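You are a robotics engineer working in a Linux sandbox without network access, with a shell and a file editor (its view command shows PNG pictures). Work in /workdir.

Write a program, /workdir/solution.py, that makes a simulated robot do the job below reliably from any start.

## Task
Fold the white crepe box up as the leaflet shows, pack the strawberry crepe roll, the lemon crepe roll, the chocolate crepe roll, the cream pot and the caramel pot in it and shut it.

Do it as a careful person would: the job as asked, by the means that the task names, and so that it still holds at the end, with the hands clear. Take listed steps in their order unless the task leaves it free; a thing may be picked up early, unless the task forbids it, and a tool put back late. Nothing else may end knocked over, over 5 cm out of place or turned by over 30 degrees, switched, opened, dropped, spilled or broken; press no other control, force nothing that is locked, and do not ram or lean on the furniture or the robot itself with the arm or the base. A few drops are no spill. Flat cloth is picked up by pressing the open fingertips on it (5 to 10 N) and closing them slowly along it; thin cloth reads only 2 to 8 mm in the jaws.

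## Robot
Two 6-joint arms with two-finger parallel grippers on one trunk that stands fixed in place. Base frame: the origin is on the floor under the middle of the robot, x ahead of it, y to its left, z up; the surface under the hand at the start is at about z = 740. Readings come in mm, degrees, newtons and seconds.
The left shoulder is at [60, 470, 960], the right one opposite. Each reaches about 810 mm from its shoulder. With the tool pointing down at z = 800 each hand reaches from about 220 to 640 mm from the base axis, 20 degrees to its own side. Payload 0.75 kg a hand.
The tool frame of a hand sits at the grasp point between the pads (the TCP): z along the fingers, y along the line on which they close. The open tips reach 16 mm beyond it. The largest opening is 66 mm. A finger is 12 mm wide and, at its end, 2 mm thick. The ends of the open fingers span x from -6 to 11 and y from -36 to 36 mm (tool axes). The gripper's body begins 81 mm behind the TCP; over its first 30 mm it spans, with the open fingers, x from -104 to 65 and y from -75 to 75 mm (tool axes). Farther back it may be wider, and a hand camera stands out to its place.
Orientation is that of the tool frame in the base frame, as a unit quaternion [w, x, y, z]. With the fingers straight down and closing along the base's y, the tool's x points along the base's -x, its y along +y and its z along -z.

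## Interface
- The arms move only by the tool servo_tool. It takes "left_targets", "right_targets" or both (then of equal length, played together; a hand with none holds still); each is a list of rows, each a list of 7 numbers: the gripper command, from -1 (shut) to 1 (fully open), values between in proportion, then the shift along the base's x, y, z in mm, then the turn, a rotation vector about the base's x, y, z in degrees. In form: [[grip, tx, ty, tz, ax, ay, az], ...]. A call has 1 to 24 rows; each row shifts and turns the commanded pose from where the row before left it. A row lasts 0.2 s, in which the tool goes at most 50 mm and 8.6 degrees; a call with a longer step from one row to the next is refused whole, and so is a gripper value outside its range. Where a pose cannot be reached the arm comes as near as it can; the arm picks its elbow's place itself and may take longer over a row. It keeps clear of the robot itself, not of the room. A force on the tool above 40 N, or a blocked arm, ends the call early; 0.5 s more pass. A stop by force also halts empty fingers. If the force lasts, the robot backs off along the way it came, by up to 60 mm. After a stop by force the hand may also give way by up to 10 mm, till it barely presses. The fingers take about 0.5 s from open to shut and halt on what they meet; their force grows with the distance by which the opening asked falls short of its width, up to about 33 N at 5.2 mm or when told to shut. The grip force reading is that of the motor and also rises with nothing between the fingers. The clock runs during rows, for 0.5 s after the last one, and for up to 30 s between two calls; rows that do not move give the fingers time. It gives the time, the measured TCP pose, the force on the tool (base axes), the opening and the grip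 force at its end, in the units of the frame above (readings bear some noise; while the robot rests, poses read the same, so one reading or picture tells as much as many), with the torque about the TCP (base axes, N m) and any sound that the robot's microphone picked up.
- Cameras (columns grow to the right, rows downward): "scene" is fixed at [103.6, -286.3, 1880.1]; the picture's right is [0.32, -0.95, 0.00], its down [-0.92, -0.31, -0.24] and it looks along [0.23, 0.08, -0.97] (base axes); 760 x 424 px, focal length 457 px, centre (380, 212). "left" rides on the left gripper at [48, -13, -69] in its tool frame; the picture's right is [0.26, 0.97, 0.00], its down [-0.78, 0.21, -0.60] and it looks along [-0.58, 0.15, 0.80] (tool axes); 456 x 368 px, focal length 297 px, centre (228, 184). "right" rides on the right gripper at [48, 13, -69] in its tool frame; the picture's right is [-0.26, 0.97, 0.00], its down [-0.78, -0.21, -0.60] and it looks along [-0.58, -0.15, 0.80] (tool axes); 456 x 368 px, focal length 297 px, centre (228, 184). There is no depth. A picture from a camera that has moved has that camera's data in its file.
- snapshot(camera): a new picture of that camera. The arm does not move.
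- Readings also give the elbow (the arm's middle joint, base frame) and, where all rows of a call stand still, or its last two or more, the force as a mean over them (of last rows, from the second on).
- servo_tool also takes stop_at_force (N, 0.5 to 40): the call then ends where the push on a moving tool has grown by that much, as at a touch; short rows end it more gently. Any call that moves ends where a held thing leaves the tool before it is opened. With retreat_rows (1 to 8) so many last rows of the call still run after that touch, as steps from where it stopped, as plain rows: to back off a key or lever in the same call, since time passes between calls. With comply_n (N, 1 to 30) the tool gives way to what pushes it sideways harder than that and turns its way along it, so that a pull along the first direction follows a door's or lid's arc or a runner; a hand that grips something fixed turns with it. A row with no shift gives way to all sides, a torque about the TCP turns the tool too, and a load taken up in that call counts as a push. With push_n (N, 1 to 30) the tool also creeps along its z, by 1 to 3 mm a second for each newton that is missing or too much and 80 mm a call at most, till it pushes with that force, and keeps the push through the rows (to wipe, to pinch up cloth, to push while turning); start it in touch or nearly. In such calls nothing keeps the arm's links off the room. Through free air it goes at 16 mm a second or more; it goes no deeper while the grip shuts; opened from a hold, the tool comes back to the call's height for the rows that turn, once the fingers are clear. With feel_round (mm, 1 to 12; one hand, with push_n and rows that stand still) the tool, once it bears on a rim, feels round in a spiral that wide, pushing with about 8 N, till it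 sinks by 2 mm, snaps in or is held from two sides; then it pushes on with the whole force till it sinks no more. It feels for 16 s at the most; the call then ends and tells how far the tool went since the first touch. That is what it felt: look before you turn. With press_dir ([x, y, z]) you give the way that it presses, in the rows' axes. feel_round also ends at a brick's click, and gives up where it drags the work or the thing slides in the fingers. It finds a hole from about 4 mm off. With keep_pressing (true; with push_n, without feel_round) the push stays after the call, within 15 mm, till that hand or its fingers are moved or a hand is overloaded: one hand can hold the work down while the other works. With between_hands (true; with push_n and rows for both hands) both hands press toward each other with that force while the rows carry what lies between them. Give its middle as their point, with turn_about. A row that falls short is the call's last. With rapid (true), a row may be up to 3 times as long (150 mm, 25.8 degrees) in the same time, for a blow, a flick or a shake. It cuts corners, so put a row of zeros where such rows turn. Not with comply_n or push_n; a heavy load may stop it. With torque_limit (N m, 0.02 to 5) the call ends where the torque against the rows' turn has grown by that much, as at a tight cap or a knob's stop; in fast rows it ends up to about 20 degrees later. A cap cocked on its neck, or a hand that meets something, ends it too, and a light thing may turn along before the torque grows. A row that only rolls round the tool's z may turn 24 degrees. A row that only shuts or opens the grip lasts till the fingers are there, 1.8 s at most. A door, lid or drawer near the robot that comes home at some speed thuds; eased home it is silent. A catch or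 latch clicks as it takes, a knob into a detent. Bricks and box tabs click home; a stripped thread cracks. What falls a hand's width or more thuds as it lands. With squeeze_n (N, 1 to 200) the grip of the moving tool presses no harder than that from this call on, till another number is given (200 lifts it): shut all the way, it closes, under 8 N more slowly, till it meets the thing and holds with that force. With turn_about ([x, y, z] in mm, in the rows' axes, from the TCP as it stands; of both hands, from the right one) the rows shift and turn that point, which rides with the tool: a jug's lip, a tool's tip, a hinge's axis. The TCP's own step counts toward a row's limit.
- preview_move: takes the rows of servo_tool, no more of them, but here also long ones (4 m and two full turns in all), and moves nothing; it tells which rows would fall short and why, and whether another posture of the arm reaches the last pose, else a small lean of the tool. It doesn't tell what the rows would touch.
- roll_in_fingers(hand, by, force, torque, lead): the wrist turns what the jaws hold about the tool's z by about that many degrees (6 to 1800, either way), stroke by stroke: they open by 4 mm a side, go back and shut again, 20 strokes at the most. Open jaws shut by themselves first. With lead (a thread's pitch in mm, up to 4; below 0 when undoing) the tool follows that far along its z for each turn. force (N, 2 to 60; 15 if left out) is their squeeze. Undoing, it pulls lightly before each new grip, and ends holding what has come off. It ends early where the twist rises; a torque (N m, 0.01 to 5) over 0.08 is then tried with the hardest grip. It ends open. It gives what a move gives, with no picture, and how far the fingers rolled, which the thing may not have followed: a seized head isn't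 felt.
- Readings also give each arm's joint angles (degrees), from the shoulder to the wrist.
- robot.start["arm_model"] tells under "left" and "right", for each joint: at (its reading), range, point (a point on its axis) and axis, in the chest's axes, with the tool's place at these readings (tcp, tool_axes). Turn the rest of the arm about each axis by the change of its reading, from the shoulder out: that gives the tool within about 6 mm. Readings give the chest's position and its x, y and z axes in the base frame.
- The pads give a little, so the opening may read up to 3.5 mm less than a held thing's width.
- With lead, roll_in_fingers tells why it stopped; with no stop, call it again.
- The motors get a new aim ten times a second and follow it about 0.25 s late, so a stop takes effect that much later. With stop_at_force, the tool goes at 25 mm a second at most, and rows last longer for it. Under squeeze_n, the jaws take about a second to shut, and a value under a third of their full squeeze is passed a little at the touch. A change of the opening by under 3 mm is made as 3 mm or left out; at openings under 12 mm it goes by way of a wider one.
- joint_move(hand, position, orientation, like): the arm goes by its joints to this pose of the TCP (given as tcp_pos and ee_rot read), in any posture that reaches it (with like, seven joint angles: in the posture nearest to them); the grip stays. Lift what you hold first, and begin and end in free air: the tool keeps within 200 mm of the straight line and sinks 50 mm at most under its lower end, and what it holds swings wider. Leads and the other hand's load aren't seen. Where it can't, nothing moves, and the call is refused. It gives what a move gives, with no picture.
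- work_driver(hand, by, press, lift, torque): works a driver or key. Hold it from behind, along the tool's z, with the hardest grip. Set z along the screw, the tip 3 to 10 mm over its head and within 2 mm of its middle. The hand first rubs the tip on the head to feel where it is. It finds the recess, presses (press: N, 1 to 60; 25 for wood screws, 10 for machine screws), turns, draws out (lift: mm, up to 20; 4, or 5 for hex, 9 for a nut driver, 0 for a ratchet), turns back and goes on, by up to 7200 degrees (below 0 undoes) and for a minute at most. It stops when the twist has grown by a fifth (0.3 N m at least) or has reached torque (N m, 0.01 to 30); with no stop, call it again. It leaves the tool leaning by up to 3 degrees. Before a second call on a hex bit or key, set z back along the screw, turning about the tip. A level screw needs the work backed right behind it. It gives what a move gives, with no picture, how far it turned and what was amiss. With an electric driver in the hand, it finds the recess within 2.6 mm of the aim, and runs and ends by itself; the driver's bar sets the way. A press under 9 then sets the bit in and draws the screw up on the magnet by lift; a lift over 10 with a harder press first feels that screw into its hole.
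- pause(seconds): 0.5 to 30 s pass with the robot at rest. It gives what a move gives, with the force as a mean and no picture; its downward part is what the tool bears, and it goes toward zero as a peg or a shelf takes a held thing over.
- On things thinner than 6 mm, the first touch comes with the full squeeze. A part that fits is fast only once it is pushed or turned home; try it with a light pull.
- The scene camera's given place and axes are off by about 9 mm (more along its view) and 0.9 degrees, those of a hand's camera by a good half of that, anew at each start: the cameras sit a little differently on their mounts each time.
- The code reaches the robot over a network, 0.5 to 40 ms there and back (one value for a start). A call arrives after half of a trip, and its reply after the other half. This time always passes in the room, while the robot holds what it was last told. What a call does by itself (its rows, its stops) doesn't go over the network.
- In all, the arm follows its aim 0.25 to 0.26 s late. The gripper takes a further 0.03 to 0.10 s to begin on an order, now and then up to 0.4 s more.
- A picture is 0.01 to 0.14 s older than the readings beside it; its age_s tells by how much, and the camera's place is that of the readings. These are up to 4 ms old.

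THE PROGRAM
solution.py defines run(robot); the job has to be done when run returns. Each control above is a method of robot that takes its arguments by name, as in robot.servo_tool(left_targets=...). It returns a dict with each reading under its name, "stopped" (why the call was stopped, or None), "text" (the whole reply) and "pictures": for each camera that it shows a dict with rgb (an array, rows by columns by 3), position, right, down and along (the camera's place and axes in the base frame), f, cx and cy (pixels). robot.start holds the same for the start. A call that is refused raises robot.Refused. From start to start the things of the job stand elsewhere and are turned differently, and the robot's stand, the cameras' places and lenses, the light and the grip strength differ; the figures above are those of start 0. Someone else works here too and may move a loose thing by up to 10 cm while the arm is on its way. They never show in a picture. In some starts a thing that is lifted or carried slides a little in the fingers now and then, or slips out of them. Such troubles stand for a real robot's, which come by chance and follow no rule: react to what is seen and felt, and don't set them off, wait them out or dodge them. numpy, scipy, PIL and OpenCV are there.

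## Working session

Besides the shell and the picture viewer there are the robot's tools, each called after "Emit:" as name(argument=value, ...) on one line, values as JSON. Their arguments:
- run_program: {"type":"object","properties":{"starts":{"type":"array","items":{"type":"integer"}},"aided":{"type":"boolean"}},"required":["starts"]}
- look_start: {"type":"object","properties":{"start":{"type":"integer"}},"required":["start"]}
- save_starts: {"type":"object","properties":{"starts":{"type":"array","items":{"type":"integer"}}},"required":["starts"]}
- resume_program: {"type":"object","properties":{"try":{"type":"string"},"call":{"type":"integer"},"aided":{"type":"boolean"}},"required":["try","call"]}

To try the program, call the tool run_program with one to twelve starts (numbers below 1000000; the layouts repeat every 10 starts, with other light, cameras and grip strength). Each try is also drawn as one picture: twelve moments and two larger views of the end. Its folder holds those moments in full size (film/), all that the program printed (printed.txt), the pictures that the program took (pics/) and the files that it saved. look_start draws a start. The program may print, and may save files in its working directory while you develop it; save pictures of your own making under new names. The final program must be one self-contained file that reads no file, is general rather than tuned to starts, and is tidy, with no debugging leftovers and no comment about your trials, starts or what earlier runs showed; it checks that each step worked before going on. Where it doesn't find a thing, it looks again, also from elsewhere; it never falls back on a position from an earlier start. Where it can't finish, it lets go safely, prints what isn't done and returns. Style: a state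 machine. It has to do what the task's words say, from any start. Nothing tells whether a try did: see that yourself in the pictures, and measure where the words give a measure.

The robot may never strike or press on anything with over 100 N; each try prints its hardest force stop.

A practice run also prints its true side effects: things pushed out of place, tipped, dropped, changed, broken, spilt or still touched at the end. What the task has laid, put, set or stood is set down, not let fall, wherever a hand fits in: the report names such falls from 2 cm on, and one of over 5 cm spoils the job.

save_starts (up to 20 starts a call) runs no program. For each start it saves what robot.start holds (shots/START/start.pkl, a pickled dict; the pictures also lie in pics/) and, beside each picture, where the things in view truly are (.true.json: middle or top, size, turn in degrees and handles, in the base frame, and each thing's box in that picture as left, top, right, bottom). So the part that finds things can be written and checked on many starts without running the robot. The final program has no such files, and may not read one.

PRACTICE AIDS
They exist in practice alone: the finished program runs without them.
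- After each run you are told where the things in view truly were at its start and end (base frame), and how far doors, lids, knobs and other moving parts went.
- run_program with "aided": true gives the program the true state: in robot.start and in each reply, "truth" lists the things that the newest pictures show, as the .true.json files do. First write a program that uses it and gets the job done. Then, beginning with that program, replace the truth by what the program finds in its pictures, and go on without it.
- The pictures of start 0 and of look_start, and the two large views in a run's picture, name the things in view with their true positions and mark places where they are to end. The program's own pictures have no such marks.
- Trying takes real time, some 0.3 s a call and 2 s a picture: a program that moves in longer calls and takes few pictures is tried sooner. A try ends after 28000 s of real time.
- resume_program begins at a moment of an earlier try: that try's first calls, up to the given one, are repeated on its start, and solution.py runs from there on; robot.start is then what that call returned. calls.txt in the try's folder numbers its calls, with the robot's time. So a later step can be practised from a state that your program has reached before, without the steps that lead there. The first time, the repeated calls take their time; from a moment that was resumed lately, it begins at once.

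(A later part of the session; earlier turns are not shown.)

Emit:
run_program(starts=[1,27,30,19,5,6,7,13,12,24,36,38], aided=true)

```text
start 1: the program ran to its end; ended at 1245 s after 848 calls; force stops 0; side effects: none; picture: runs/110_start1/film.png
truly, at the start (base frame, mm): white crepe box middle [487.0, -20.0, 741.0], turned -178.0 degrees; strawberry crepe roll middle [384.0, 328.0, 750.0], turned -49.0 degrees; white crepe box inside top [487.0, -22.0, 743.0], turned -178.0 degrees; lemon crepe roll middle [609.0, 349.0, 750.0], turned -95.0 degrees; chocolate crepe roll middle [735.0, -402.0, 750.0], turned 110.0 degrees; cream pot middle [339.0, -415.0, 750.0], turned -160.0 degrees; caramel pot middle [585.0, -493.0, 750.0], turned 176.0 degrees; white crepe box right lid wing middle [378.0, -289.0, 741.0], turned to 0.0 degrees (shut 90.0, open 0.0); white crepe box lid middle [496.0, -281.0, 741.0], turned to 0.0 degrees (shut 90.0, open 0.0); white crepe box right front ear middle [354.0, 108.0, 741.0], turned to -0.0 degrees (shut 90.0, open 0.0); white crepe box right back ear middle [363.0, -157.0, 741.0], turned to 0.0 degrees (shut 90.0, open 0.0); white crepe box lid flap middle [500.0, -405.0, 741.0], turned to 0.0 degrees (shut 90.0, open 0.0); white crepe box back wall middle [491.0, -153.0, 741.0], turned to -0.0 degrees (shut 90.0, open 0.0); white crepe box right side middle [358.0, -25.0, 741.0], turned to 0.0 degrees (shut 90.0, open 0.0); white crepe box left lid wing middle [614.0, -281.0, 741.0], turned to 0.0 degrees (shut 90.0, open 0.0); white crepe box front wall middle [482.0, 113.0, 741.0], turned to -0.0 degrees (shut 90.0, open 0.0)
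truly, at the end (base frame, mm): white crepe box middle [400.0, -4.0, 741.0], turned 179.0 degrees; strawberry crepe roll middle [449.0, 25.0, 753.0], turned -91.0 degrees; white crepe box inside top [400.0, -6.0, 743.0], turned 179.0 degrees; lemon crepe roll middle [393.0, 24.0, 753.0], turned -91.0 degrees; chocolate crepe roll middle [346.0, 18.0, 753.0], turned 89.0 degrees; cream pot middle [426.0, -72.0, 753.0], turned -90.0 degrees; caramel pot middle [362.0, -69.0, 753.0], turned -174.0 degrees; white crepe box right back ear middle [326.0, -106.0, 768.0], turned to 89.7 degrees (shut 90.0, open 0.0); white crepe box right lid wing middle [303.0, -6.0, 773.0], turned to 90.2 degrees (shut 90.0, open 0.0); white crepe box right side middle [298.0, -2.0, 768.0], turned to 89.3 degrees (shut 90.0, open 0.0); white crepe box back wall middle [398.0, -112.0, 768.0], turned to 87.7 degrees (shut 90.0, open 0.0); white crepe box wall top middle [402.0, 99.0, 795.0], turned to 84.1 degrees (shut 90.0, open 0.0); white crepe box lid middle [400.0, -11.0, 794.0], turned to 92.7 degrees (shut 90.0, open 0.0); white crepe box front wall middle [402.0, 103.0, 768.0], turned to 89.5 degrees (shut 90.0, open 0.0); white crepe box inner wall middle [402.0, 96.0, 769.0], turned to 95.1 degrees (shut 90.0, open 0.0); white crepe box lid flap middle [401.0, 91.0, 771.0], turned to 87.1 degrees (shut 90.0, open 0.0)
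truly, parts that move: white crepe box right lid wing turns from 90 (shut) to 0 (open) degrees: 0 at the start, 0 to 167.8 on the way, 90.2 at the end; white crepe box lid turns from 90 (shut) to 0 (open) degrees: 0 at the start, -0.1 to 92.7 on the way, 92.7 at the end; white crepe box right front ear turns from 90 (shut) to 0 (open) degrees: -0 at the start, -11.3 to 155.8 on the way, 90.9 at the end; white crepe box right back ear turns from 90 (shut) to 0 (open) degrees: 0 at the start, -1 to 156.7 on the way, 89.7 at the end; white crepe box lid flap turns from 90 (shut) to 0 (open) degrees: 0 at the start, 0 to 124.5 on the way, 87.1 at the end; white crepe box back wall turns from 90 (shut) to 0 (open) degrees: -0 at the start, -0.6 to 90.5 on the way, 87.7 at the end; white crepe box right side turns from 90 (shut) to 0 (open) degrees: 0 at the start, 0 to 141.4 on the way, 89.3 at the end; white crepe box left lid wing turns from 90 (shut) to 0 (open) degrees: 0 at the start, 0 to 162.3 on the way, 89.7 at the end

start 27: the program ran to its end; ended at 1273 s after 908 calls; force stops 1, the hardest at 40 N; side effects: none; picture: runs/110_start27/film.png
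truly, at the start (base frame, mm): white crepe box middle [382.0, 119.0, 741.0], turned -178.0 degrees; strawberry crepe roll middle [368.0, 434.0, 750.0], turned 124.0 degrees; white crepe box inside top [382.0, 118.0, 743.0], turned -178.0 degrees; lemon crepe roll middle [658.0, 469.0, 750.0], turned 116.0 degrees; chocolate crepe roll middle [541.0, -427.0, 750.0], turned -160.0 degrees; cream pot middle [376.0, -387.0, 750.0], turned -77.0 degrees; caramel pot middle [307.0, -403.0, 750.0], turned -171.0 degrees; white crepe box front wall middle [377.0, 253.0, 741.0], turned to -0.0 degrees (shut 90.0, open 0.0); white crepe box wall top middle [376.0, 282.0, 741.0], turned to -0.0 degrees (shut 90.0, open 0.0); white crepe box left side middle [510.0, 124.0, 741.0], turned to 0.0 degrees (shut 90.0, open 0.0); white crepe box right side middle [254.0, 114.0, 741.0], turned to 0.0 degrees (shut 90.0, open 0.0); white crepe box inner wall middle [375.0, 312.0, 741.0], turned to 0.0 degrees (shut 90.0, open 0.0); white crepe box left front ear middle [505.0, 257.0, 741.0], turned to -0.0 degrees (shut 90.0, open 0.0); white crepe box right front ear middle [249.0, 247.0, 741.0], turned to -0.0 degrees (shut 90.0, open 0.0); white crepe box back wall middle [387.0, -14.0, 741.0], turned to -0.0 degrees (shut 90.0, open 0.0); white crepe box left back ear middle [515.0, -8.0, 741.0], turned to 0.0 degrees (shut 90.0, open 0.0)
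truly, at the end (base frame, mm): white crepe box middle [399.0, 10.0, 741.0], turned -180.0 degrees; strawberry crepe roll middle [448.0, 37.0, 753.0], turned 91.0 degrees; white crepe box inside top [399.0, 9.0, 743.0], turned -180.0 degrees; lemon crepe roll middle [395.0, 40.0, 753.0], turned 90.0 degrees; cream pot middle [431.0, -62.0, 753.0], turned -8.0 degrees; caramel pot middle [363.0, -62.0, 753.0], turned -111.0 degrees; white crepe box wall top middle [398.0, 114.0, 795.0], turned to 84.4 degrees (shut 90.0, open 0.0); white crepe box front wall middle [398.0, 117.0, 768.0], turned to 89.5 degrees (shut 90.0, open 0.0); white crepe box inner wall middle [398.0, 110.0, 769.0], turned to 94.8 degrees (shut 90.0, open 0.0); white crepe box lid flap middle [398.0, 106.0, 767.0], turned to 87.0 degrees (shut 90.0, open 0.0); white crepe box back wall middle [399.0, -97.0, 768.0], turned to 88.6 degrees (shut 90.0, open 0.0); white crepe box right side middle [297.0, 10.0, 768.0], turned to 89.5 degrees (shut 90.0, open 0.0); white crepe box left back ear middle [471.0, -92.0, 768.0], turned to 90.8 degrees (shut 90.0, open 0.0); white crepe box lid middle [399.0, 4.0, 792.0], turned to 93.0 degrees (shut 90.0, open 0.0)
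truly, parts that move: white crepe box front wall turns from 90 (shut) to 0 (open) degrees: -0 at the start, -0.2 to 90.5 on the way, 89.5 at the end; white crepe box wall top turns from 90 (shut) to 0 (open) degrees: -0 at the start, -0.6 to 87.8 on the way, 84.4 at the end; white crepe box left side turns from 90 (shut) to 0 (open) degrees: 0 at the start, 0 to 137.1 on the way, 89 at the end; white crepe box right side turns from 90 (shut) to 0 (open) degrees: 0 at the start, 0 to 139.7 on the way, 89.5 at the end; white crepe box inner wall turns from 90 (shut) to 0 (open) degrees: 0 at the start, 0 to 128.6 on the way, 94.8 at the end; white crepe box left front ear turns from 90 (shut) to 0 (open) degrees: -0 at the start, -3.8 to 160.7 on the way, 90.8 at the end; white crepe box right front ear turns from 90 (shut) to 0 (open) degrees: -0 at the start, -7.8 to 159 on the way, 89.6 at the end; white crepe box back wall turns from 90 (shut) to 0 (open) degrees: -0 at the start, -1.1 to 90.5 on the way, 88.6 at the end

start 30: the program ran to its end; ended at 1420 s after 930 calls; force stops 2, the hardest at 40 N; side effects: none; picture: runs/110_start30/film.png
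truly, at the start (base frame, mm): white crepe box middle [397.0, 154.0, 741.0], turned 178.0 degrees; strawberry crepe roll middle [451.0, 466.0, 750.0], turned -32.0 degrees; white crepe box inside top [397.0, 152.0, 743.0], turned 178.0 degrees; lemon crepe roll middle [654.0, 356.0, 750.0], turned -144.0 degrees; chocolate crepe roll middle [624.0, -430.0, 750.0], turned -144.0 degrees; cream pot middle [348.0, -395.0, 750.0], turned -99.0 degrees; caramel pot middle [328.0, -513.0, 750.0], turned -80.0 degrees; white crepe box lid flap middle [385.0, -231.0, 741.0], turned to 0.0 degrees (shut 90.0, open 0.0); white crepe box lid middle [389.0, -107.0, 741.0], turned to 0.0 degrees (shut 90.0, open 0.0); white crepe box right side middle [269.0, 158.0, 741.0], turned to 0.0 degrees (shut 90.0, open 0.0); white crepe box right lid wing middle [271.0, -107.0, 741.0], turned to 0.0 degrees (shut 90.0, open 0.0); white crepe box back wall middle [393.0, 21.0, 741.0], turned to -0.0 degrees (shut 90.0, open 0.0); white crepe box right back ear middle [265.0, 25.0, 741.0], turned to 0.0 degrees (shut 90.0, open 0.0); white crepe box left lid wing middle [507.0, -115.0, 741.0], turned to 0.0 degrees (shut 90.0, open 0.0); white crepe box front wall middle [401.0, 287.0, 741.0], turned to -0.0 degrees (shut 90.0, open 0.0); white crepe box right front ear middle [273.0, 290.0, 741.0], turned to -0.0 degrees (shut 90.0, open 0.0)
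truly, at the end (base frame, mm): white crepe box middle [403.0, -80.0, 741.0], turned 174.0 degrees; strawberry crepe roll middle [456.0, -59.0, 753.0], turned -97.0 degrees; white crepe box inside top [403.0, -82.0, 743.0], turned 174.0 degrees; lemon crepe roll middle [402.0, -54.0, 753.0], turned -96.0 degrees; chocolate crepe roll middle [356.0, -51.0, 753.0], turned -99.0 degrees; cream pot middle [426.0, -158.0, 753.0], turned 27.0 degrees; caramel pot middle [362.0, -152.0, 753.0], turned 4.0 degrees; white crepe box right lid wing middle [306.0, -86.0, 839.0], turned to 92.6 degrees (shut 90.0, open 0.0); white crepe box right back ear middle [320.0, -175.0, 768.0], turned to 89.1 degrees (shut 90.0, open 0.0); white crepe box lid middle [399.0, -111.0, 854.0], turned to 61.0 degrees (shut 90.0, open 0.0); white crepe box back wall middle [391.0, -189.0, 768.0], turned to 82.7 degrees (shut 90.0, open 0.0); white crepe box right side middle [301.0, -69.0, 768.0], turned to 89.1 degrees (shut 90.0, open 0.0); white crepe box lid flap middle [410.0, -8.0, 915.0], turned to 32.9 degrees (shut 90.0, open 0.0); white crepe box left back ear middle [464.0, -191.0, 768.0], turned to 89.1 degrees (shut 90.0, open 0.0); white crepe box left lid wing middle [496.0, -106.0, 839.0], turned to 92.9 degrees (shut 90.0, open 0.0); white crepe box wall top middle [414.0, 23.0, 795.0], turned to 79.8 degrees (shut 90.0, open 0.0)
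truly, parts that move: white crepe box lid flap turns from 90 (shut) to 0 (open) degrees: 0 at the start, 0 to 114.9 on the way, 32.9 at the end; white crepe box lid turns from 90 (shut) to 0 (open) degrees: 0 at the start, -0.2 to 89.3 on the way, 61 at the end; white crepe box right side turns from 90 (shut) to 0 (open) degrees: 0 at the start, 0 to 135.7 on the way, 89.1 at the end; white crepe box right lid wing turns from 90 (shut) to 0 (open) degrees: 0 at the start, 0 to 166.6 on the way, 92.6 at the end; white crepe box back wall turns from 90 (shut) to 0 (open) degrees: -0 at the start, -1.3 to 90.5 on the way, 82.7 at the end; white crepe box right back ear turns from 90 (shut) to 0 (open) degrees: 0 at the start, -1.2 to 158.9 on the way, 89.1 at the end; white crepe box left lid wing turns from 90 (shut) to 0 (open) degrees: 0 at the start, 0 to 166.3 on the way, 92.9 at the end; white crepe box front wall turns from 90 (shut) to 0 (open) degrees: -0 at the start, -0.2 to 90.5 on the way, 89.6 at the end

start 19: the program ran to its end; ended at 1299 s after 875 calls; force stops 1, the hardest at 40 N; side effects: none; picture: runs/110_start19/film.png
truly, at the start (base frame, mm): white crepe box middle [373.0, 83.0, 741.0], turned 152.0 degrees; strawberry crepe roll middle [439.0, 422.0, 750.0], turned -106.0 degrees; white crepe box inside top [372.0, 81.0, 743.0], turned 152.0 degrees; lemon crepe roll middle [619.0, 268.0, 750.0], turned 172.0 degrees; chocolate crepe roll middle [421.0, -328.0, 750.0], turned -69.0 degrees; cream pot middle [417.0, -511.0, 750.0], turned 27.0 degrees; white crepe box left lid wing middle [355.0, -207.0, 741.0], turned to 0.0 degrees (shut 90.0, open 0.0); white crepe box left back ear middle [425.0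, -94.0, 741.0], turned to 0.0 degrees (shut 90.0, open 0.0); white crepe box lid middle [252.0, -149.0, 741.0], turned to 0.0 degrees (shut 90.0, open 0.0); white crepe box back wall middle [311.0, -35.0, 741.0], turned to -0.0 degrees (shut 90.0, open 0.0); white crepe box lid flap middle [194.0, -258.0, 741.0], turned to 0.0 degrees (shut 90.0, open 0.0); white crepe box right side middle [259.0, 142.0, 741.0], turned to 0.0 degrees (shut 90.0, open 0.0); white crepe box left side middle [486.0, 24.0, 741.0], turned to 0.0 degrees (shut 90.0, open 0.0); white crepe box right front ear middle [320.0, 260.0, 741.0], turned to -0.0 degrees (shut 90.0, open 0.0); white crepe box front wall middle [434.0, 201.0, 741.0], turned to -0.0 degrees (shut 90.0, open 0.0); white crepe box wall top middle [448.0, 228.0, 741.0], turned to -0.0 degrees (shut 90.0, open 0.0)
truly, at the end (base frame, mm): white crepe box middle [397.0, 6.0, 741.0], turned -178.0 degrees; strawberry crepe roll middle [446.0, 37.0, 753.0], turned -88.0 degrees; white crepe box inside top [397.0, 4.0, 743.0], turned -178.0 degrees; lemon crepe roll middle [391.0, 29.0, 753.0], turned 92.0 degrees; cream pot middle [431.0, -61.0, 753.0], turned 179.0 degrees; caramel pot middle [379.0, -66.0, 753.0], turned -156.0 degrees; white crepe box right back ear middle [329.0, -100.0, 768.0], turned to 90.4 degrees (shut 90.0, open 0.0); white crepe box back wall middle [402.0, -102.0, 768.0], turned to 88.3 degrees (shut 90.0, open 0.0); white crepe box right lid wing middle [303.0, -1.0, 771.0], turned to 97.3 degrees (shut 90.0, open 0.0); white crepe box right side middle [295.0, 2.0, 768.0], turned to 89.4 degrees (shut 90.0, open 0.0); white crepe box lid middle [397.0, -1.0, 792.0], turned to 92.9 degrees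 (shut 90.0, open 0.0); white crepe box wall top middle [393.0, 109.0, 795.0], turned to 83.8 degrees (shut 90.0, open 0.0); white crepe box left back ear middle [474.0, -94.0, 768.0], turned to 90.4 degrees (shut 90.0, open 0.0); white crepe box front wall middle [393.0, 112.0, 768.0], turned to 89.5 degrees (shut 90.0, open 0.0); white crepe box inner wall middle [393.0, 105.0, 769.0], turned to 95.3 degrees (shut 90.0, open 0.0); white crepe box lid flap middle [393.0, 101.0, 768.0], turned to 87.0 degrees (shut 90.0, open 0.0)
truly, parts that move: white crepe box left lid wing turns from 90 (shut) to 0 (open) degrees: 0 at the start, 0 to 169.9 on the way, 97.2 at the end; white crepe box left back ear turns from 90 (shut) to 0 (open) degrees: 0 at the start, -4.8 to 158.4 on the way, 90.4 at the end; white crepe box lid turns from 90 (shut) to 0 (open) degrees: 0 at the start, -0.2 to 92.9 on the way, 92.9 at the end; white crepe box back wall turns from 90 (shut) to 0 (open) degrees: -0 at the start, -2.8 to 90.5 on the way, 88.3 at the end; white crepe box lid flap turns from 90 (shut) to 0 (open) degrees: 0 at the start, 0 to 121.8 on the way, 87 at the end; white crepe box right side turns from 90 (shut) to 0 (open) degrees: 0 at the start, 0 to 135 on the way, 89.4 at the end; white crepe box left side turns from 90 (shut) to 0 (open) degrees: 0 at the start, 0 to 137.7 on the way, 88.9 at the end; white crepe box right front ear turns from 90 (shut) to 0 (open) degrees: -0 at the start, -1 to 156.9 on the way, 89.6 at the end

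start 5: the program ran to its end; ended at 1530 s after 999 calls; force stops 2, the hardest at 41 N; side effects: none; picture: runs/110_start5/film.png
truly, at the start (base frame, mm): white crepe box middle [403.0, 8.0, 741.0], turned 158.0 degrees; strawberry crepe roll middle [324.0, 419.0, 750.0], turned 125.0 degrees; white crepe box inside top [402.0, 6.0, 743.0], turned 158.0 degrees; lemon crepe roll middle [626.0, 372.0, 750.0], turned 5.0 degrees; chocolate crepe roll middle [392.0, -511.0, 750.0], turned 166.0 degrees; cream pot middle [566.0, -303.0, 750.0], turned -111.0 degrees; caramel pot middle [695.0, -282.0, 750.0], turned -39.0 degrees; white crepe box right front ear middle [333.0, 179.0, 741.0], turned to -0.0 degrees (shut 90.0, open 0.0); white crepe box lid middle [305.0, -234.0, 741.0], turned to 0.0 degrees (shut 90.0, open 0.0); white crepe box left lid wing middle [413.0, -282.0, 741.0], turned to 0.0 degrees (shut 90.0, open 0.0); white crepe box right side middle [284.0, 56.0, 741.0], turned to 0.0 degrees (shut 90.0, open 0.0); white crepe box back wall middle [353.0, -116.0, 741.0], turned to -0.0 degrees (shut 90.0, open 0.0); white crepe box front wall middle [452.0, 132.0, 741.0], turned to -0.0 degrees (shut 90.0, open 0.0); white crepe box wall top middle [463.0, 159.0, 741.0], turned to -0.0 degrees (shut 90.0, open 0.0); white crepe box left back ear middle [472.0, -163.0, 741.0], turned to 0.0 degrees (shut 90.0, open 0.0); white crepe box inner wall middle [474.0, 187.0, 741.0], turned to 0.0 degrees (shut 90.0, open 0.0)
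truly, at the end (base frame, mm): white crepe box middle [392.0, 27.0, 741.0], turned 174.0 degrees; strawberry crepe roll middle [445.0, 50.0, 753.0], turned 84.0 degrees; white crepe box inside top [392.0, 25.0, 743.0], turned 174.0 degrees; lemon crepe roll middle [390.0, 55.0, 753.0], turned -96.0 degrees; cream pot middle [411.0, -54.0, 753.0], turned -60.0 degrees; caramel pot middle [354.0, -37.0, 753.0], turned -54.0 degrees; white crepe box right side middle [291.0, 38.0, 768.0], turned to 89.6 degrees (shut 90.0, open 0.0); white crepe box right lid wing middle [295.0, 33.0, 770.0], turned to 91.1 degrees (shut 90.0, open 0.0); white crepe box wall top middle [403.0, 129.0, 795.0], turned to 85.2 degrees (shut 90.0, open 0.0); white crepe box front wall middle [404.0, 133.0, 768.0], turned to 89.5 degrees (shut 90.0, open 0.0); white crepe box inner wall middle [403.0, 126.0, 769.0], turned to 94.0 degrees (shut 90.0, open 0.0); white crepe box back wall middle [380.0, -80.0, 768.0], turned to 87.7 degrees (shut 90.0, open 0.0)
truly, parts that move: white crepe box right front ear turns from 90 (shut) to 0 (open) degrees: -0 at the start, -6.4 to 156.3 on the way, 89.6 at the end; white crepe box lid turns from 90 (shut) to 0 (open) degrees: 0 at the start, -1.6 to 94.1 on the way, 94.1 at the end; white crepe box left lid wing turns from 90 (shut) to 0 (open) degrees: 0 at the start, 0 to 166.2 on the way, 92.7 at the end; white crepe box right side turns from 90 (shut) to 0 (open) degrees: 0 at the start, 0 to 138.7 on the way, 89.6 at the end; white crepe box back wall turns from 90 (shut) to 0 (open) degrees: -0 at the start, -2.9 to 90.5 on the way, 87.7 at the end; white crepe box front wall turns from 90 (shut) to 0 (open) degrees: -0 at the start, -0.2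 to 90.8 on the way, 89.5 at the end; white crepe box wall top turns from 90 (shut) to 0 (open) degrees: -0 at the start, -0.4 to 87.3 on the way, 85.2 at the end; white crepe box left back ear turns from 90 (shut) to 0 (open) degrees: 0 at the start, -3.1 to 157.3 on the way, 89.6 at the end

start 6: the program ran to its end; ended at 1360 s after 894 calls; force stops 0; side effects: takeaway lemon broken; picture: runs/110_start6/film.png
truly, at the start (base frame, mm): white crepe box middle [437.0, 29.0, 741.0], turned 175.0 degrees; strawberry crepe roll middle [337.0, 269.0, 750.0], turned 62.0 degrees; white crepe box inside top [437.0, 28.0, 743.0], turned 175.0 degrees; lemon crepe roll middle [553.0, 361.0, 750.0], turned 165.0 degrees; chocolate crepe roll middle [591.0, -385.0, 750.0], turned -9.0 degrees; cream pot middle [582.0, -525.0, 750.0], turned -39.0 degrees; caramel pot middle [443.0, -480.0, 750.0], turned -56.0 degrees; white crepe box lid middle [414.0, -231.0, 741.0], turned to 0.0 degrees (shut 90.0, open 0.0); white crepe box left lid wing middle [531.0, -245.0, 741.0], turned to 0.0 degrees (shut 90.0, open 0.0); white crepe box lid flap middle [403.0, -354.0, 741.0], turned to 0.0 degrees (shut 90.0, open 0.0); white crepe box back wall middle [425.0, -104.0, 741.0], turned to -0.0 degrees (shut 90.0, open 0.0); white crepe box right lid wing middle [296.0, -224.0, 741.0], turned to 0.0 degrees (shut 90.0, open 0.0); white crepe box left back ear middle [553.0, -114.0, 741.0], turned to 0.0 degrees (shut 90.0, open 0.0); white crepe box right side middle [310.0, 41.0, 741.0], turned to 0.0 degrees (shut 90.0, open 0.0); white crepe box right back ear middle [298.0, -91.0, 741.0], turned to 0.0 degrees (shut 90.0, open 0.0); white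 crepe box right front ear middle [322.0, 173.0, 741.0], turned to -0.0 degrees (shut 90.0, open 0.0)
truly, at the end (base frame, mm): white crepe box middle [406.0, 8.0, 741.0], turned -179.0 degrees; strawberry crepe roll middle [455.0, 36.0, 753.0], turned 91.0 degrees; white crepe box inside top [406.0, 6.0, 743.0], turned -179.0 degrees; lemon crepe roll middle [401.0, 31.0, 753.0], turned 91.0 degrees; chocolate crepe roll middle [350.0, 26.0, 753.0], turned 91.0 degrees; cream pot middle [435.0, -57.0, 753.0], turned 52.0 degrees; caramel pot middle [371.0, -62.0, 753.0], turned 34.0 degrees; white crepe box right side middle [304.0, 6.0, 768.0], turned to 89.4 degrees (shut 90.0, open 0.0); white crepe box right lid wing middle [309.0, 2.0, 771.0], turned to 90.5 degrees (shut 90.0, open 0.0); white crepe box wall top middle [404.0, 111.0, 795.0], turned to 83.2 degrees (shut 90.0, open 0.0); white crepe box front wall middle [403.0, 115.0, 768.0], turned to 89.5 degrees (shut 90.0, open 0.0); white crepe box inner wall middle [404.0, 107.0, 769.0], turned to 96.0 degrees (shut 90.0, open 0.0)
truly, parts that move: white crepe box lid turns from 90 (shut) to 0 (open) degrees: 0 at the start, -0.1 to 93 on the way, 93 at the end; white crepe box left lid wing turns from 90 (shut) to 0 (open) degrees: 0 at the start, 0 to 166.9 on the way, 94.3 at the end; white crepe box lid flap turns from 90 (shut) to 0 (open) degrees: 0 at the start, 0 to 128.1 on the way, 86.9 at the end; white crepe box back wall turns from 90 (shut) to 0 (open) degrees: -0 at the start, -1.1 to 90.5 on the way, 88.2 at the end; white crepe box right lid wing turns from 90 (shut) to 0 (open) degrees: 0 at the start, 0 to 167.1 on the way, 90.5 at the end; white crepe box left back ear turns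 from 90 (shut) to 0 (open) degrees: 0 at the start, -1 to 159.4 on the way, 90.3 at the end; white crepe box right side turns from 90 (shut) to 0 (open) degrees: 0 at the start, 0 to 140.4 on the way, 89.4 at the end; white crepe box right back ear turns from 90 (shut) to 0 (open) degrees: 0 at the start, -1 to 157.1 on the way, 90.3 at the end

start 7: the program ran to its end; ended at 1261 s after 841 calls; force stops 0; side effects: none; picture: runs/110_start7/film.png
truly, at the start (base frame, mm): white crepe box middle [382.0, 119.0, 741.0], turned -178.0 degrees; strawberry crepe roll middle [369.0, 434.0, 750.0], turned 124.0 degrees; white crepe box inside top [382.0, 118.0, 743.0], turned -178.0 degrees; lemon crepe roll middle [658.0, 469.0, 750.0], turned 116.0 degrees; chocolate crepe roll middle [541.0, -427.0, 750.0], turned -160.0 degrees; cream pot middle [376.0, -387.0, 750.0], turned -77.0 degrees; caramel pot middle [307.0, -403.0, 750.0], turned -171.0 degrees; white crepe box right lid wing middle [274.0, -150.0, 741.0], turned to 0.0 degrees (shut 90.0, open 0.0); white crepe box lid middle [392.0, -142.0, 741.0], turned to 0.0 degrees (shut 90.0, open 0.0); white crepe box right side middle [254.0, 114.0, 741.0], turned to 0.0 degrees (shut 90.0, open 0.0); white crepe box back wall middle [387.0, -14.0, 741.0], turned to -0.0 degrees (shut 90.0, open 0.0); white crepe box right back ear middle [259.0, -18.0, 741.0], turned to 0.0 degrees (shut 90.0, open 0.0); white crepe box front wall middle [377.0, 252.0, 741.0], turned to -0.0 degrees (shut 90.0, open 0.0); white crepe box right front ear middle [249.0, 247.0, 741.0], turned to -0.0 degrees (shut 90.0, open 0.0); white crepe box lid flap middle [397.0, -265.0, 741.0], turned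 to 0.0 degrees (shut 90.0, open 0.0); white crepe box wall top middle [376.0, 282.0, 741.0], turned to -0.0 degrees (shut 90.0, open 0.0)
truly, at the end (base frame, mm): white crepe box middle [401.0, 13.0, 741.0], turned -179.0 degrees; strawberry crepe roll middle [447.0, 43.0, 753.0], turned 91.0 degrees; white crepe box inside top [401.0, 11.0, 743.0], turned -179.0 degrees; lemon crepe roll middle [393.0, 39.0, 753.0], turned 91.0 degrees; chocolate crepe roll middle [344.0, 31.0, 753.0], turned -89.0 degrees; cream pot middle [432.0, -58.0, 753.0], turned -6.0 degrees; caramel pot middle [368.0, -56.0, 753.0], turned -113.0 degrees; white crepe box right back ear middle [331.0, -92.0, 768.0], turned to 90.5 degrees (shut 90.0, open 0.0); white crepe box wall top middle [398.0, 116.0, 795.0], turned to 84.8 degrees (shut 90.0, open 0.0); white crepe box right side middle [299.0, 10.0, 768.0], turned to 89.5 degrees (shut 90.0, open 0.0); white crepe box right lid wing middle [304.0, 7.0, 770.0], turned to 91.2 degrees (shut 90.0, open 0.0); white crepe box front wall middle [398.0, 119.0, 768.0], turned to 89.5 degrees (shut 90.0, open 0.0); white crepe box inner wall middle [399.0, 112.0, 769.0], turned to 94.4 degrees (shut 90.0, open 0.0); white crepe box lid flap middle [399.0, 108.0, 766.0], turned to 86.7 degrees (shut 90.0, open 0.0); white crepe box back wall middle [403.0, -95.0, 768.0], turned to 88.6 degrees (shut 90.0, open 0.0); white crepe box lid middle [401.0, 6.0, 791.0], turned to 93.3 degrees (shut 90.0, open 0.0)
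truly, parts that move: white crepe box right lid wing turns from 90 (shut) to 0 (open) degrees: 0 at the start, 0 to 167.9 on the way, 91.2 at the end; white crepe box lid turns from 90 (shut) to 0 (open) degrees: 0 at the start, -0.2 to 93.3 on the way, 93.3 at the end; white crepe box right side turns from 90 (shut) to 0 (open) degrees: 0 at the start, 0 to 137.6 on the way, 89.5 at the end; white crepe box back wall turns from 90 (shut) to 0 (open) degrees: -0 at the start, -2.8 to 90.5 on the way, 88.6 at the end; white crepe box right back ear turns from 90 (shut) to 0 (open) degrees: 0 at the start, -0.9 to 157.4 on the way, 90.5 at the end; white crepe box front wall turns from 90 (shut) to 0 (open) degrees: -0 at the start, -0.2 to 90.6 on the way, 89.5 at the end; white crepe box right front ear turns from 90 (shut) to 0 (open) degrees: -0 at the start, -4.6 to 156.7 on the way, 90.7 at the end; white crepe box lid flap turns from 90 (shut) to 0 (open) degrees: 0 at the start, 0 to 124.1 on the way, 86.7 at the end

start 13: the program ran to its end; ended at 1024 s after 681 calls; force stops 3, the hardest at 50 N; side effects: takeaway lid is still touched; takeaway does not stay where it was left; picture: runs/110_start13/film.png
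truly, at the start (base frame, mm): white crepe box middle [446.0, 94.0, 741.0], turned -174.0 degrees; strawberry crepe roll middle [510.0, 460.0, 750.0], turned 2.0 degrees; white crepe box inside top [446.0, 93.0, 743.0], turned -174.0 degrees; lemon crepe roll middle [376.0, 348.0, 750.0], turned 18.0 degrees; chocolate crepe roll middle [641.0, -338.0, 750.0], turned 161.0 degrees; cream pot middle [482.0, -394.0, 750.0], turned 10.0 degrees; caramel pot middle [545.0, -498.0, 750.0], turned -169.0 degrees; white crepe box front wall middle [433.0, 227.0, 741.0], turned to -0.0 degrees (shut 90.0, open 0.0); white crepe box right side middle [319.0, 81.0, 741.0], turned to 0.0 degrees (shut 90.0, open 0.0); white crepe box right front ear middle [305.0, 213.0, 741.0], turned to -0.0 degrees (shut 90.0, open 0.0); white crepe box wall top middle [430.0, 257.0, 741.0], turned to -0.0 degrees (shut 90.0, open 0.0); white crepe box right lid wing middle [356.0, -181.0, 741.0], turned to 0.0 degrees (shut 90.0, open 0.0); white crepe box inner wall middle [427.0, 286.0, 741.0], turned to 0.0 degrees (shut 90.0, open 0.0); white crepe box lid middle [473.0, -166.0, 741.0], turned to 0.0 degrees (shut 90.0, open 0.0); white crepe box right back ear middle [332.0, -51.0, 741.0], turned to 0.0 degrees (shut 90.0, open 0.0); white crepe box left side middle [574.0, 107.0, 741.0], turned to 0.0 degrees (shut 90.0, open 0.0)
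truly, at the end (base frame, mm): white crepe box middle [126.0, 65.0, 1036.0], turned -166.0 degrees; strawberry crepe roll middle [510.0, 460.0, 750.0], turned 2.0 degrees; white crepe box inside top [124.0, 63.0, 1037.0], turned -166.0 degrees; lemon crepe roll middle [376.0, 485.0, 750.0], turned 30.0 degrees; chocolate crepe roll middle [413.0, -578.0, 750.0], turned 150.0 degrees; cream pot middle [449.0, -501.0, 750.0], turned 10.0 degrees; caramel pot middle [545.0, -498.0, 750.0], turned -169.0 degrees; white crepe box right lid wing middle [62.0, -208.0, 991.0], turned to 89.4 degrees (shut 90.0, open 0.0); white crepe box wall top middle [84.0, 173.0, 1042.0], turned to 84.4 degrees (shut 90.0, open 0.0); white crepe box front wall middle [108.0, 173.0, 1031.0], turned to 89.5 degrees (shut 90.0, open 0.0); white crepe box inner wall middle [107.0, 166.0, 1032.0], turned to 94.8 degrees (shut 90.0, open 0.0); white crepe box lid middle [122.0, -194.0, 1069.0], turned to -3.8 degrees (shut 90.0, open 0.0); white crepe box lid flap middle [126.0, -317.0, 1081.0], turned to 0.3 degrees (shut 90.0, open 0.0); white crepe box back wall middle [119.0, -67.0, 1055.0], turned to -2.4 degrees (shut 90.0, open 0.0); white crepe box right back ear middle [64.0, -46.0, 997.0], turned to 81.4 degrees (shut 90.0, open 0.0); white crepe box right side middle [59.0, 57.0, 955.0], turned to 88.9 degrees (shut 90.0, open 0.0)
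truly, parts that move: white crepe box front wall turns from 90 (shut) to 0 (open) degrees: -0 at the start, -0.2 to 95 on the way, 89.5 at the end; white crepe box right side turns from 90 (shut) to 0 (open) degrees: 0 at the start, 0 to 142 on the way, 88.9 at the end; white crepe box right front ear turns from 90 (shut) to 0 (open) degrees: -0 at the start, -12.8 to 155.7 on the way, 89.6 at the end; white crepe box wall top turns from 90 (shut) to 0 (open) degrees: -0 at the start, -0.3 to 86.1 on the way, 84.4 at the end; white crepe box right lid wing turns from 90 (shut) to 0 (open) degrees: 0 at the start, 0 to 157.3 on the way, 89.4 at the end; white crepe box inner wall turns from 90 (shut) to 0 (open) degrees: 0 at the start, 0 to 126.8 on the way, 94.8 at the end; white crepe box lid turns from 90 (shut) to 0 (open) degrees: 0 at the start, -7 to 0.5 on the way, -3.8 at the end; white crepe box right back ear turns from 90 (shut) to 0 (open) degrees: 0 at the start, -1 to 153.8 on the way, 81.4 at the end

start 12: the program ran to its end; ended at 1337 s after 901 calls; force stops 1, the hardest at 40 N; side effects: none; picture: runs/110_start12/film.png
truly, at the start (base frame, mm): white crepe box middle [447.0, -48.0, 741.0], turned 2.0 degrees; strawberry crepe roll middle [434.0, 433.0, 750.0], turned -143.0 degrees; white crepe box inside top [447.0, -47.0, 743.0], turned 2.0 degrees; lemon crepe roll middle [591.0, 417.0, 750.0], turned -131.0 degrees; chocolate crepe roll middle [347.0, -393.0, 750.0], turned -29.0 degrees; cream pot middle [345.0, -538.0, 750.0], turned 166.0 degrees; caramel pot middle [474.0, -521.0, 750.0], turned -147.0 degrees; white crepe box left front ear middle [325.0, -186.0, 741.0], turned to -0.0 degrees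 (shut 90.0, open 0.0); white crepe box wall top middle [454.0, -211.0, 741.0], turned to -0.0 degrees (shut 90.0, open 0.0); white crepe box inner wall middle [455.0, -241.0, 741.0], turned to 0.0 degrees (shut 90.0, open 0.0); white crepe box front wall middle [453.0, -182.0, 741.0], turned to -0.0 degrees (shut 90.0, open 0.0); white crepe box left back ear middle [314.0, 79.0, 741.0], turned to 0.0 degrees (shut 90.0, open 0.0); white crepe box left side middle [319.0, -53.0, 741.0], turned to 0.0 degrees (shut 90.0, open 0.0); white crepe box back wall middle [442.0, 85.0, 741.0], turned to -0.0 degrees (shut 90.0, open 0.0); white crepe box left lid wing middle [319.0, 212.0, 741.0], turned to 0.0 degrees (shut 90.0, open 0.0); white crepe box right front ear middle [580.0, -176.0, 741.0], turned to -0.0 degrees (shut 90.0, open 0.0)
truly, at the end (base frame, mm): white crepe box middle [409.0, -1.0, 741.0], turned 0.0 degrees; strawberry crepe roll middle [458.0, 33.0, 753.0], turned 90.0 degrees; lemon crepe roll middle [401.0, 28.0, 753.0], turned -90.0 degrees; chocolate crepe roll middle [348.0, 18.0, 753.0], turned 90.0 degrees; cream pot middle [437.0, -70.0, 753.0], turned -85.0 degrees; caramel pot middle [373.0, -69.0, 753.0], turned -57.0 degrees; white crepe box left front ear middle [336.0, -104.0, 768.0], turned to 89.6 degrees (shut 90.0, open 0.0); white crepe box left back ear middle [337.0, 103.0, 768.0], turned to 90.3 degrees (shut 90.0, open 0.0); white crepe box left lid wing middle [312.0, 3.0, 773.0], turned to 88.0 degrees (shut 90.0, open 0.0); white crepe box left side middle [307.0, 0.0, 768.0], turned to 89.3 degrees (shut 90.0, open 0.0); white crepe box wall top middle [409.0, -104.0, 795.0], turned to 81.3 degrees (shut 90.0, open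 0.0); white crepe box front wall middle [409.0, -107.0, 768.0], turned to 89.5 degrees (shut 90.0, open 0.0)
truly, parts that move: white crepe box left front ear turns from 90 (shut) to 0 (open) degrees: -0 at the start, -14.6 to 156.6 on the way, 89.6 at the end; white crepe box wall top turns from 90 (shut) to 0 (open) degrees: -0 at the start, -0.4 to 83.4 on the way, 81.3 at the end; white crepe box inner wall turns from 90 (shut) to 0 (open) degrees: 0 at the start, 0 to 134.4 on the way, 97.9 at the end; white crepe box front wall turns from 90 (shut) to 0 (open) degrees: -0 at the start, -0.2 to 90.6 on the way, 89.5 at the end; white crepe box left back ear turns from 90 (shut) to 0 (open) degrees: 0 at the start, -1 to 156.2 on the way, 90.3 at the end; white crepe box left side turns from 90 (shut) to 0 (open) degrees: 0 at the start, 0 to 142.9 on the way, 89.3 at the end; white crepe box back wall turns from 90 (shut) to 0 (open) degrees: -0 at the start, -0.7 to 90.5 on the way, 88.1 at the end; white crepe box left lid wing turns from 90 (shut) to 0 (open) degrees: 0 at the start, 0 to 166 on the way, 88 at the end

start 24: the program ran to its end; ended at 455 s after 231 calls; force stops 0; side effects: none; picture: runs/110_start24/film.png
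truly, at the start (base frame, mm): white crepe box middle [465.0, 59.0, 741.0], turned -175.0 degrees; strawberry crepe roll middle [405.0, 438.0, 750.0], turned 113.0 degrees; white crepe box inside top [465.0, 57.0, 743.0], turned -175.0 degrees; lemon crepe roll middle [694.0, 336.0, 750.0], turned -178.0 degrees; chocolate crepe roll middle [404.0, -426.0, 750.0], turned -164.0 degrees; cream pot middle [303.0, -165.0, 750.0], turned -116.0 degrees; caramel pot middle [668.0, -334.0, 750.0], turned -6.0 degrees; white crepe box right lid wing middle [372.0, -216.0, 741.0], turned to 0.0 degrees (shut 90.0, open 0.0); white crepe box right back ear middle [350.0, -85.0, 741.0], turned to 0.0 degrees (shut 90.0, open 0.0); white crepe box lid middle [490.0, -201.0, 741.0], turned to 0.0 degrees (shut 90.0, open 0.0); white crepe box back wall middle [477.0, -74.0, 741.0], turned to -0.0 degrees (shut 90.0, open 0.0); white crepe box lid flap middle [501.0, -324.0, 741.0], turned to 0.0 degrees (shut 90.0, open 0.0); white crepe box right front ear middle [325.0, 178.0, 741.0], turned to -0.0 degrees (shut 90.0, open 0.0); white crepe box right side middle [337.0, 47.0, 741.0], turned to 0.0 degrees (shut 90.0, open 0.0); white crepe box left lid wing middle [608.0, -194.0, 741.0], turned to 0.0 degrees (shut 90.0, open 0.0); white crepe box front wall middle [452.0, 191.0, 741.0], turned to -0.0 degrees (shut 90.0, open 0.0)
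truly, at the end (base frame, mm): white crepe box middle [465.0, 59.0, 741.0], turned -175.0 degrees; strawberry crepe roll middle [405.0, 438.0, 750.0], turned 113.0 degrees; white crepe box inside top [465.0, 57.0, 743.0], turned -175.0 degrees; lemon crepe roll middle [694.0, 336.0, 750.0], turned -178.0 degrees; chocolate crepe roll middle [404.0, -426.0, 750.0], turned -164.0 degrees; cream pot middle [303.0, -165.0, 750.0], turned -116.0 degrees; caramel pot middle [668.0, -334.0, 750.0], turned -6.0 degrees; white crepe box right front ear middle [325.0, 178.0, 741.0], turned to -0.0 degrees (shut 90.0, open 0.0); white crepe box right lid wing middle [372.0, -216.0, 741.0], turned to 0.0 degrees (shut 90.0, open 0.0); white crepe box right back ear middle [350.0, -85.0, 741.0], turned to 0.0 degrees (shut 90.0, open 0.0); white crepe box right side middle [337.0, 47.0, 741.0], turned to 0.0 degrees (shut 90.0, open 0.0); white crepe box inner wall middle [447.0, 250.0, 741.0], turned to 0.0 degrees (shut 90.0, open 0.0); white crepe box wall top middle [449.0, 221.0, 741.0], turned to -0.0 degrees (shut 90.0, open 0.0); white crepe box front wall middle [452.0, 191.0, 741.0], turned to -0.0 degrees (shut 90.0, open 0.0)
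truly, parts that move: white crepe box right lid wing turns from 90 (shut) to 0 (open) degrees: 0 at the start, 0 to 0 on the way, 0 at the end; white crepe box right back ear turns from 90 (shut) to 0 (open) degrees: 0 at the start, 0 to 0 on the way, 0 at the end; white crepe box lid turns from 90 (shut) to 0 (open) degrees: 0 at the start, 0 to 0 on the way, 0 at the end; white crepe box back wall turns from 90 (shut) to 0 (open) degrees: -0 at the start, -0 to -0 on the way, -0 at the end; white crepe box lid flap turns from 90 (shut) to 0 (open) degrees: 0 at the start, 0 to 0 on the way, 0 at the end; white crepe box right front ear turns from 90 (shut) to 0 (open) degrees: -0 at the start, -0 to -0 on the way, -0 at the end; white crepe box right side turns from 90 (shut) to 0 (open) degrees: 0 at the start, 0 to 0 on the way, 0 at the end; white crepe box left lid wing turns from 90 (shut) to 0 (open) degrees: 0 at the start, 0 to 0 on the way, 0 at the end

start 36: the program ran to its end; ended at 914 s after 601 calls; force stops 3, the hardest at 47 N; side effects: none; picture: runs/110_start36/film.png
truly, at the start (base frame, mm): white crepe box middle [437.0, 29.0, 741.0], turned 175.0 degrees; strawberry crepe roll middle [337.0, 269.0, 750.0], turned 62.0 degrees; white crepe box inside top [437.0, 28.0, 743.0], turned 175.0 degrees; lemon crepe roll middle [552.0, 361.0, 750.0], turned 165.0 degrees; chocolate crepe roll middle [591.0, -384.0, 750.0], turned -9.0 degrees; caramel pot middle [444.0, -480.0, 750.0], turned -56.0 degrees; white crepe box right side middle [310.0, 41.0, 741.0], turned to 0.0 degrees (shut 90.0, open 0.0); white crepe box right back ear middle [298.0, -91.0, 741.0], turned to 0.0 degrees (shut 90.0, open 0.0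); white crepe box right front ear middle [322.0, 173.0, 741.0], turned to -0.0 degrees (shut 90.0, open 0.0); white crepe box back wall middle [425.0, -103.0, 741.0], turned to -0.0 degrees (shut 90.0, open 0.0); white crepe box front wall middle [449.0, 162.0, 741.0], turned to -0.0 degrees (shut 90.0, open 0.0); white crepe box right lid wing middle [296.0, -224.0, 741.0], turned to 0.0 degrees (shut 90.0, open 0.0); white crepe box lid middle [414.0, -231.0, 741.0], turned to 0.0 degrees (shut 90.0, open 0.0); white crepe box wall top middle [452.0, 192.0, 741.0], turned to -0.0 degrees (shut 90.0, open 0.0); white crepe box lid flap middle [403.0, -354.0, 741.0], turned to 0.0 degrees (shut 90.0, open 0.0); white crepe box left side middle [565.0, 18.0, 741.0], turned to 0.0 degrees (shut 90.0, open 0.0)
truly, at the end (base frame, mm): white crepe box middle [367.0, 10.0, 741.0], turned 179.0 degrees; strawberry crepe roll middle [395.0, 437.0, 750.0], turned 180.0 degrees; white crepe box inside top [367.0, 8.0, 743.0], turned 179.0 degrees; lemon crepe roll middle [498.0, 478.0, 750.0], turned 150.0 degrees; chocolate crepe roll middle [475.0, -586.0, 750.0], turned 1.0 degrees; cream pot middle [582.0, -525.0, 750.0], turned -39.0 degrees; caramel pot middle [444.0, -480.0, 750.0], turned -56.0 degrees; white crepe box right lid wing middle [243.0, -252.0, 742.0], turned to 0.1 degrees (shut 90.0, open 0.0); white crepe box lid flap middle [359.0, -375.0, 742.0], turned to 0.1 degrees (shut 90.0, open 0.0); white crepe box wall top middle [369.0, 114.0, 795.0], turned to 87.6 degrees (shut 90.0, open 0.0); white crepe box lid middle [362.0, -251.0, 741.0], turned to -0.0 degrees (shut 90.0, open 0.0); white crepe box right side middle [265.0, 12.0, 768.0], turned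 to 89.2 degrees (shut 90.0, open 0.0); white crepe box front wall middle [369.0, 117.0, 768.0], turned to 89.5 degrees (shut 90.0, open 0.0); white crepe box inner wall middle [369.0, 110.0, 769.0], turned to 91.6 degrees (shut 90.0, open 0.0); white crepe box right back ear middle [292.0, -94.0, 768.0], turned to 85.4 degrees (shut 90.0, open 0.0)
truly, parts that move: white crepe box right side turns from 90 (shut) to 0 (open) degrees: 0 at the start, 0 to 142.2 on the way, 89.2 at the end; white crepe box right back ear turns from 90 (shut) to 0 (open) degrees: 0 at the start, -1.1 to 159.2 on the way, 85.4 at the end; white crepe box right front ear turns from 90 (shut) to 0 (open) degrees: -0 at the start, -13 to 157 on the way, 89.6 at the end; white crepe box back wall turns from 90 (shut) to 0 (open) degrees: -0 at the start, -2.7 to 1.3 on the way, 0 at the end; white crepe box front wall turns from 90 (shut) to 0 (open) degrees: -0 at the start, -0.2 to 90.5 on the way, 89.5 at the end; white crepe box right lid wing turns from 90 (shut) to 0 (open) degrees: 0 at the start, 0 to 0.1 on the way, 0.1 at the end; white crepe box lid turns from 90 (shut) to 0 (open) degrees: 0 at the start, -0.4 to 0.2 on the way, -0 at the end; white crepe box wall top turns from 90 (shut) to 0 (open) degrees: -0 at the start, -0.5 to 88.5 on the way, 87.6 at the end

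start 38: the program ran to its end; ended at 1246 s after 829 calls; force stops 1, the hardest at 40 N; side effects: none; picture: runs/110_start38/film.png
truly, at the start (base frame, mm): white crepe box middle [338.0, 122.0, 741.0], turned 162.0 degrees; strawberry crepe roll middle [322.0, 466.0, 750.0], turned -99.0 degrees; white crepe box inside top [338.0, 120.0, 743.0], turned 162.0 degrees; lemon crepe roll middle [511.0, 485.0, 750.0], turned 174.0 degrees; chocolate crepe roll middle [416.0, -287.0, 750.0], turned -11.0 degrees; cream pot middle [601.0, -288.0, 750.0], turned 13.0 degrees; caramel pot middle [353.0, -364.0, 750.0], turned -43.0 degrees; white crepe box left lid wing middle [368.0, -167.0, 741.0], turned to 0.0 degrees (shut 90.0, open 0.0); white crepe box left back ear middle [419.0, -44.0, 741.0], turned to 0.0 degrees (shut 90.0, open 0.0); white crepe box lid middle [257.0, -126.0, 741.0], turned to 0.0 degrees (shut 90.0, open 0.0); white crepe box back wall middle [297.0, -5.0, 741.0], turned to -0.0 degrees (shut 90.0, open 0.0); white crepe box lid flap middle [219.0, -244.0, 741.0], turned to 0.0 degrees (shut 90.0, open 0.0); white crepe box front wall middle [380.0, 249.0, 741.0], turned to -0.0 degrees (shut 90.0, open 0.0); white crepe box wall top middle [389.0, 277.0, 741.0], turned to -0.0 degrees (shut 90.0, open 0.0); white crepe box left side middle [460.0, 82.0, 741.0], turned to 0.0 degrees (shut 90.0, open 0.0); white crepe box inner wall middle [398.0, 305.0, 741.0], turned to -0.0 degrees (shut 90.0, open 0.0)
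truly, at the end (base frame, mm): white crepe box middle [402.0, -1.0, 741.0], turned -178.0 degrees; strawberry crepe roll middle [447.0, 24.0, 753.0], turned 92.0 degrees; white crepe box inside top [402.0, -3.0, 743.0], turned -178.0 degrees; lemon crepe roll middle [393.0, 23.0, 753.0], turned 92.0 degrees; chocolate crepe roll middle [346.0, 17.0, 753.0], turned 93.0 degrees; cream pot middle [433.0, -72.0, 753.0], turned -164.0 degrees; caramel pot middle [370.0, -74.0, 753.0], turned 33.0 degrees; white crepe box right lid wing middle [306.0, -8.0, 771.0], turned to 92.8 degrees (shut 90.0, open 0.0); white crepe box right side middle [300.0, -5.0, 768.0], turned to 89.5 degrees (shut 90.0, open 0.0); white crepe box wall top middle [398.0, 102.0, 795.0], turned to 84.5 degrees (shut 90.0, open 0.0); white crepe box front wall middle [398.0, 106.0, 768.0], turned to 89.5 degrees (shut 90.0, open 0.0); white crepe box inner wall middle [399.0, 98.0, 769.0], turned to 94.7 degrees (shut 90.0, open 0.0); white crepe box back wall middle [406.0, -109.0, 768.0], turned to 87.7 degrees (shut 90.0, open 0.0); white crepe box lid flap middle [399.0, 94.0, 768.0], turned to 86.4 degrees (shut 90.0, open 0.0)
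truly, parts that move: white crepe box left lid wing turns from 90 (shut) to 0 (open) degrees: 0 at the start, 0 to 170.8 on the way, 98.6 at the end; white crepe box left back ear turns from 90 (shut) to 0 (open) degrees: 0 at the start, -6.2 to 160.6 on the way, 89.7 at the end; white crepe box lid turns from 90 (shut) to 0 (open) degrees: 0 at the start, -0.1 to 93.5 on the way, 93.5 at the end; white crepe box back wall turns from 90 (shut) to 0 (open) degrees: -0 at the start, -0.7 to 90.5 on the way, 87.7 at the end; white crepe box lid flap turns from 90 (shut) to 0 (open) degrees: 0 at the start, 0 to 120.3 on the way, 86.4 at the end; white crepe box front wall turns from 90 (shut) to 0 (open) degrees: -0 at the start, -0.2 to 91.5 on the way, 89.5 at the end; white crepe box wall top turns from 90 (shut) to 0 (open) degrees: -0 at the start, -0.3 to 88.1 on the way, 84.5 at the end; white crepe box left side turns from 90 (shut) to 0 (open) degrees: 0 at the start, 0 to 138.5 on the way, 89 at the end
```

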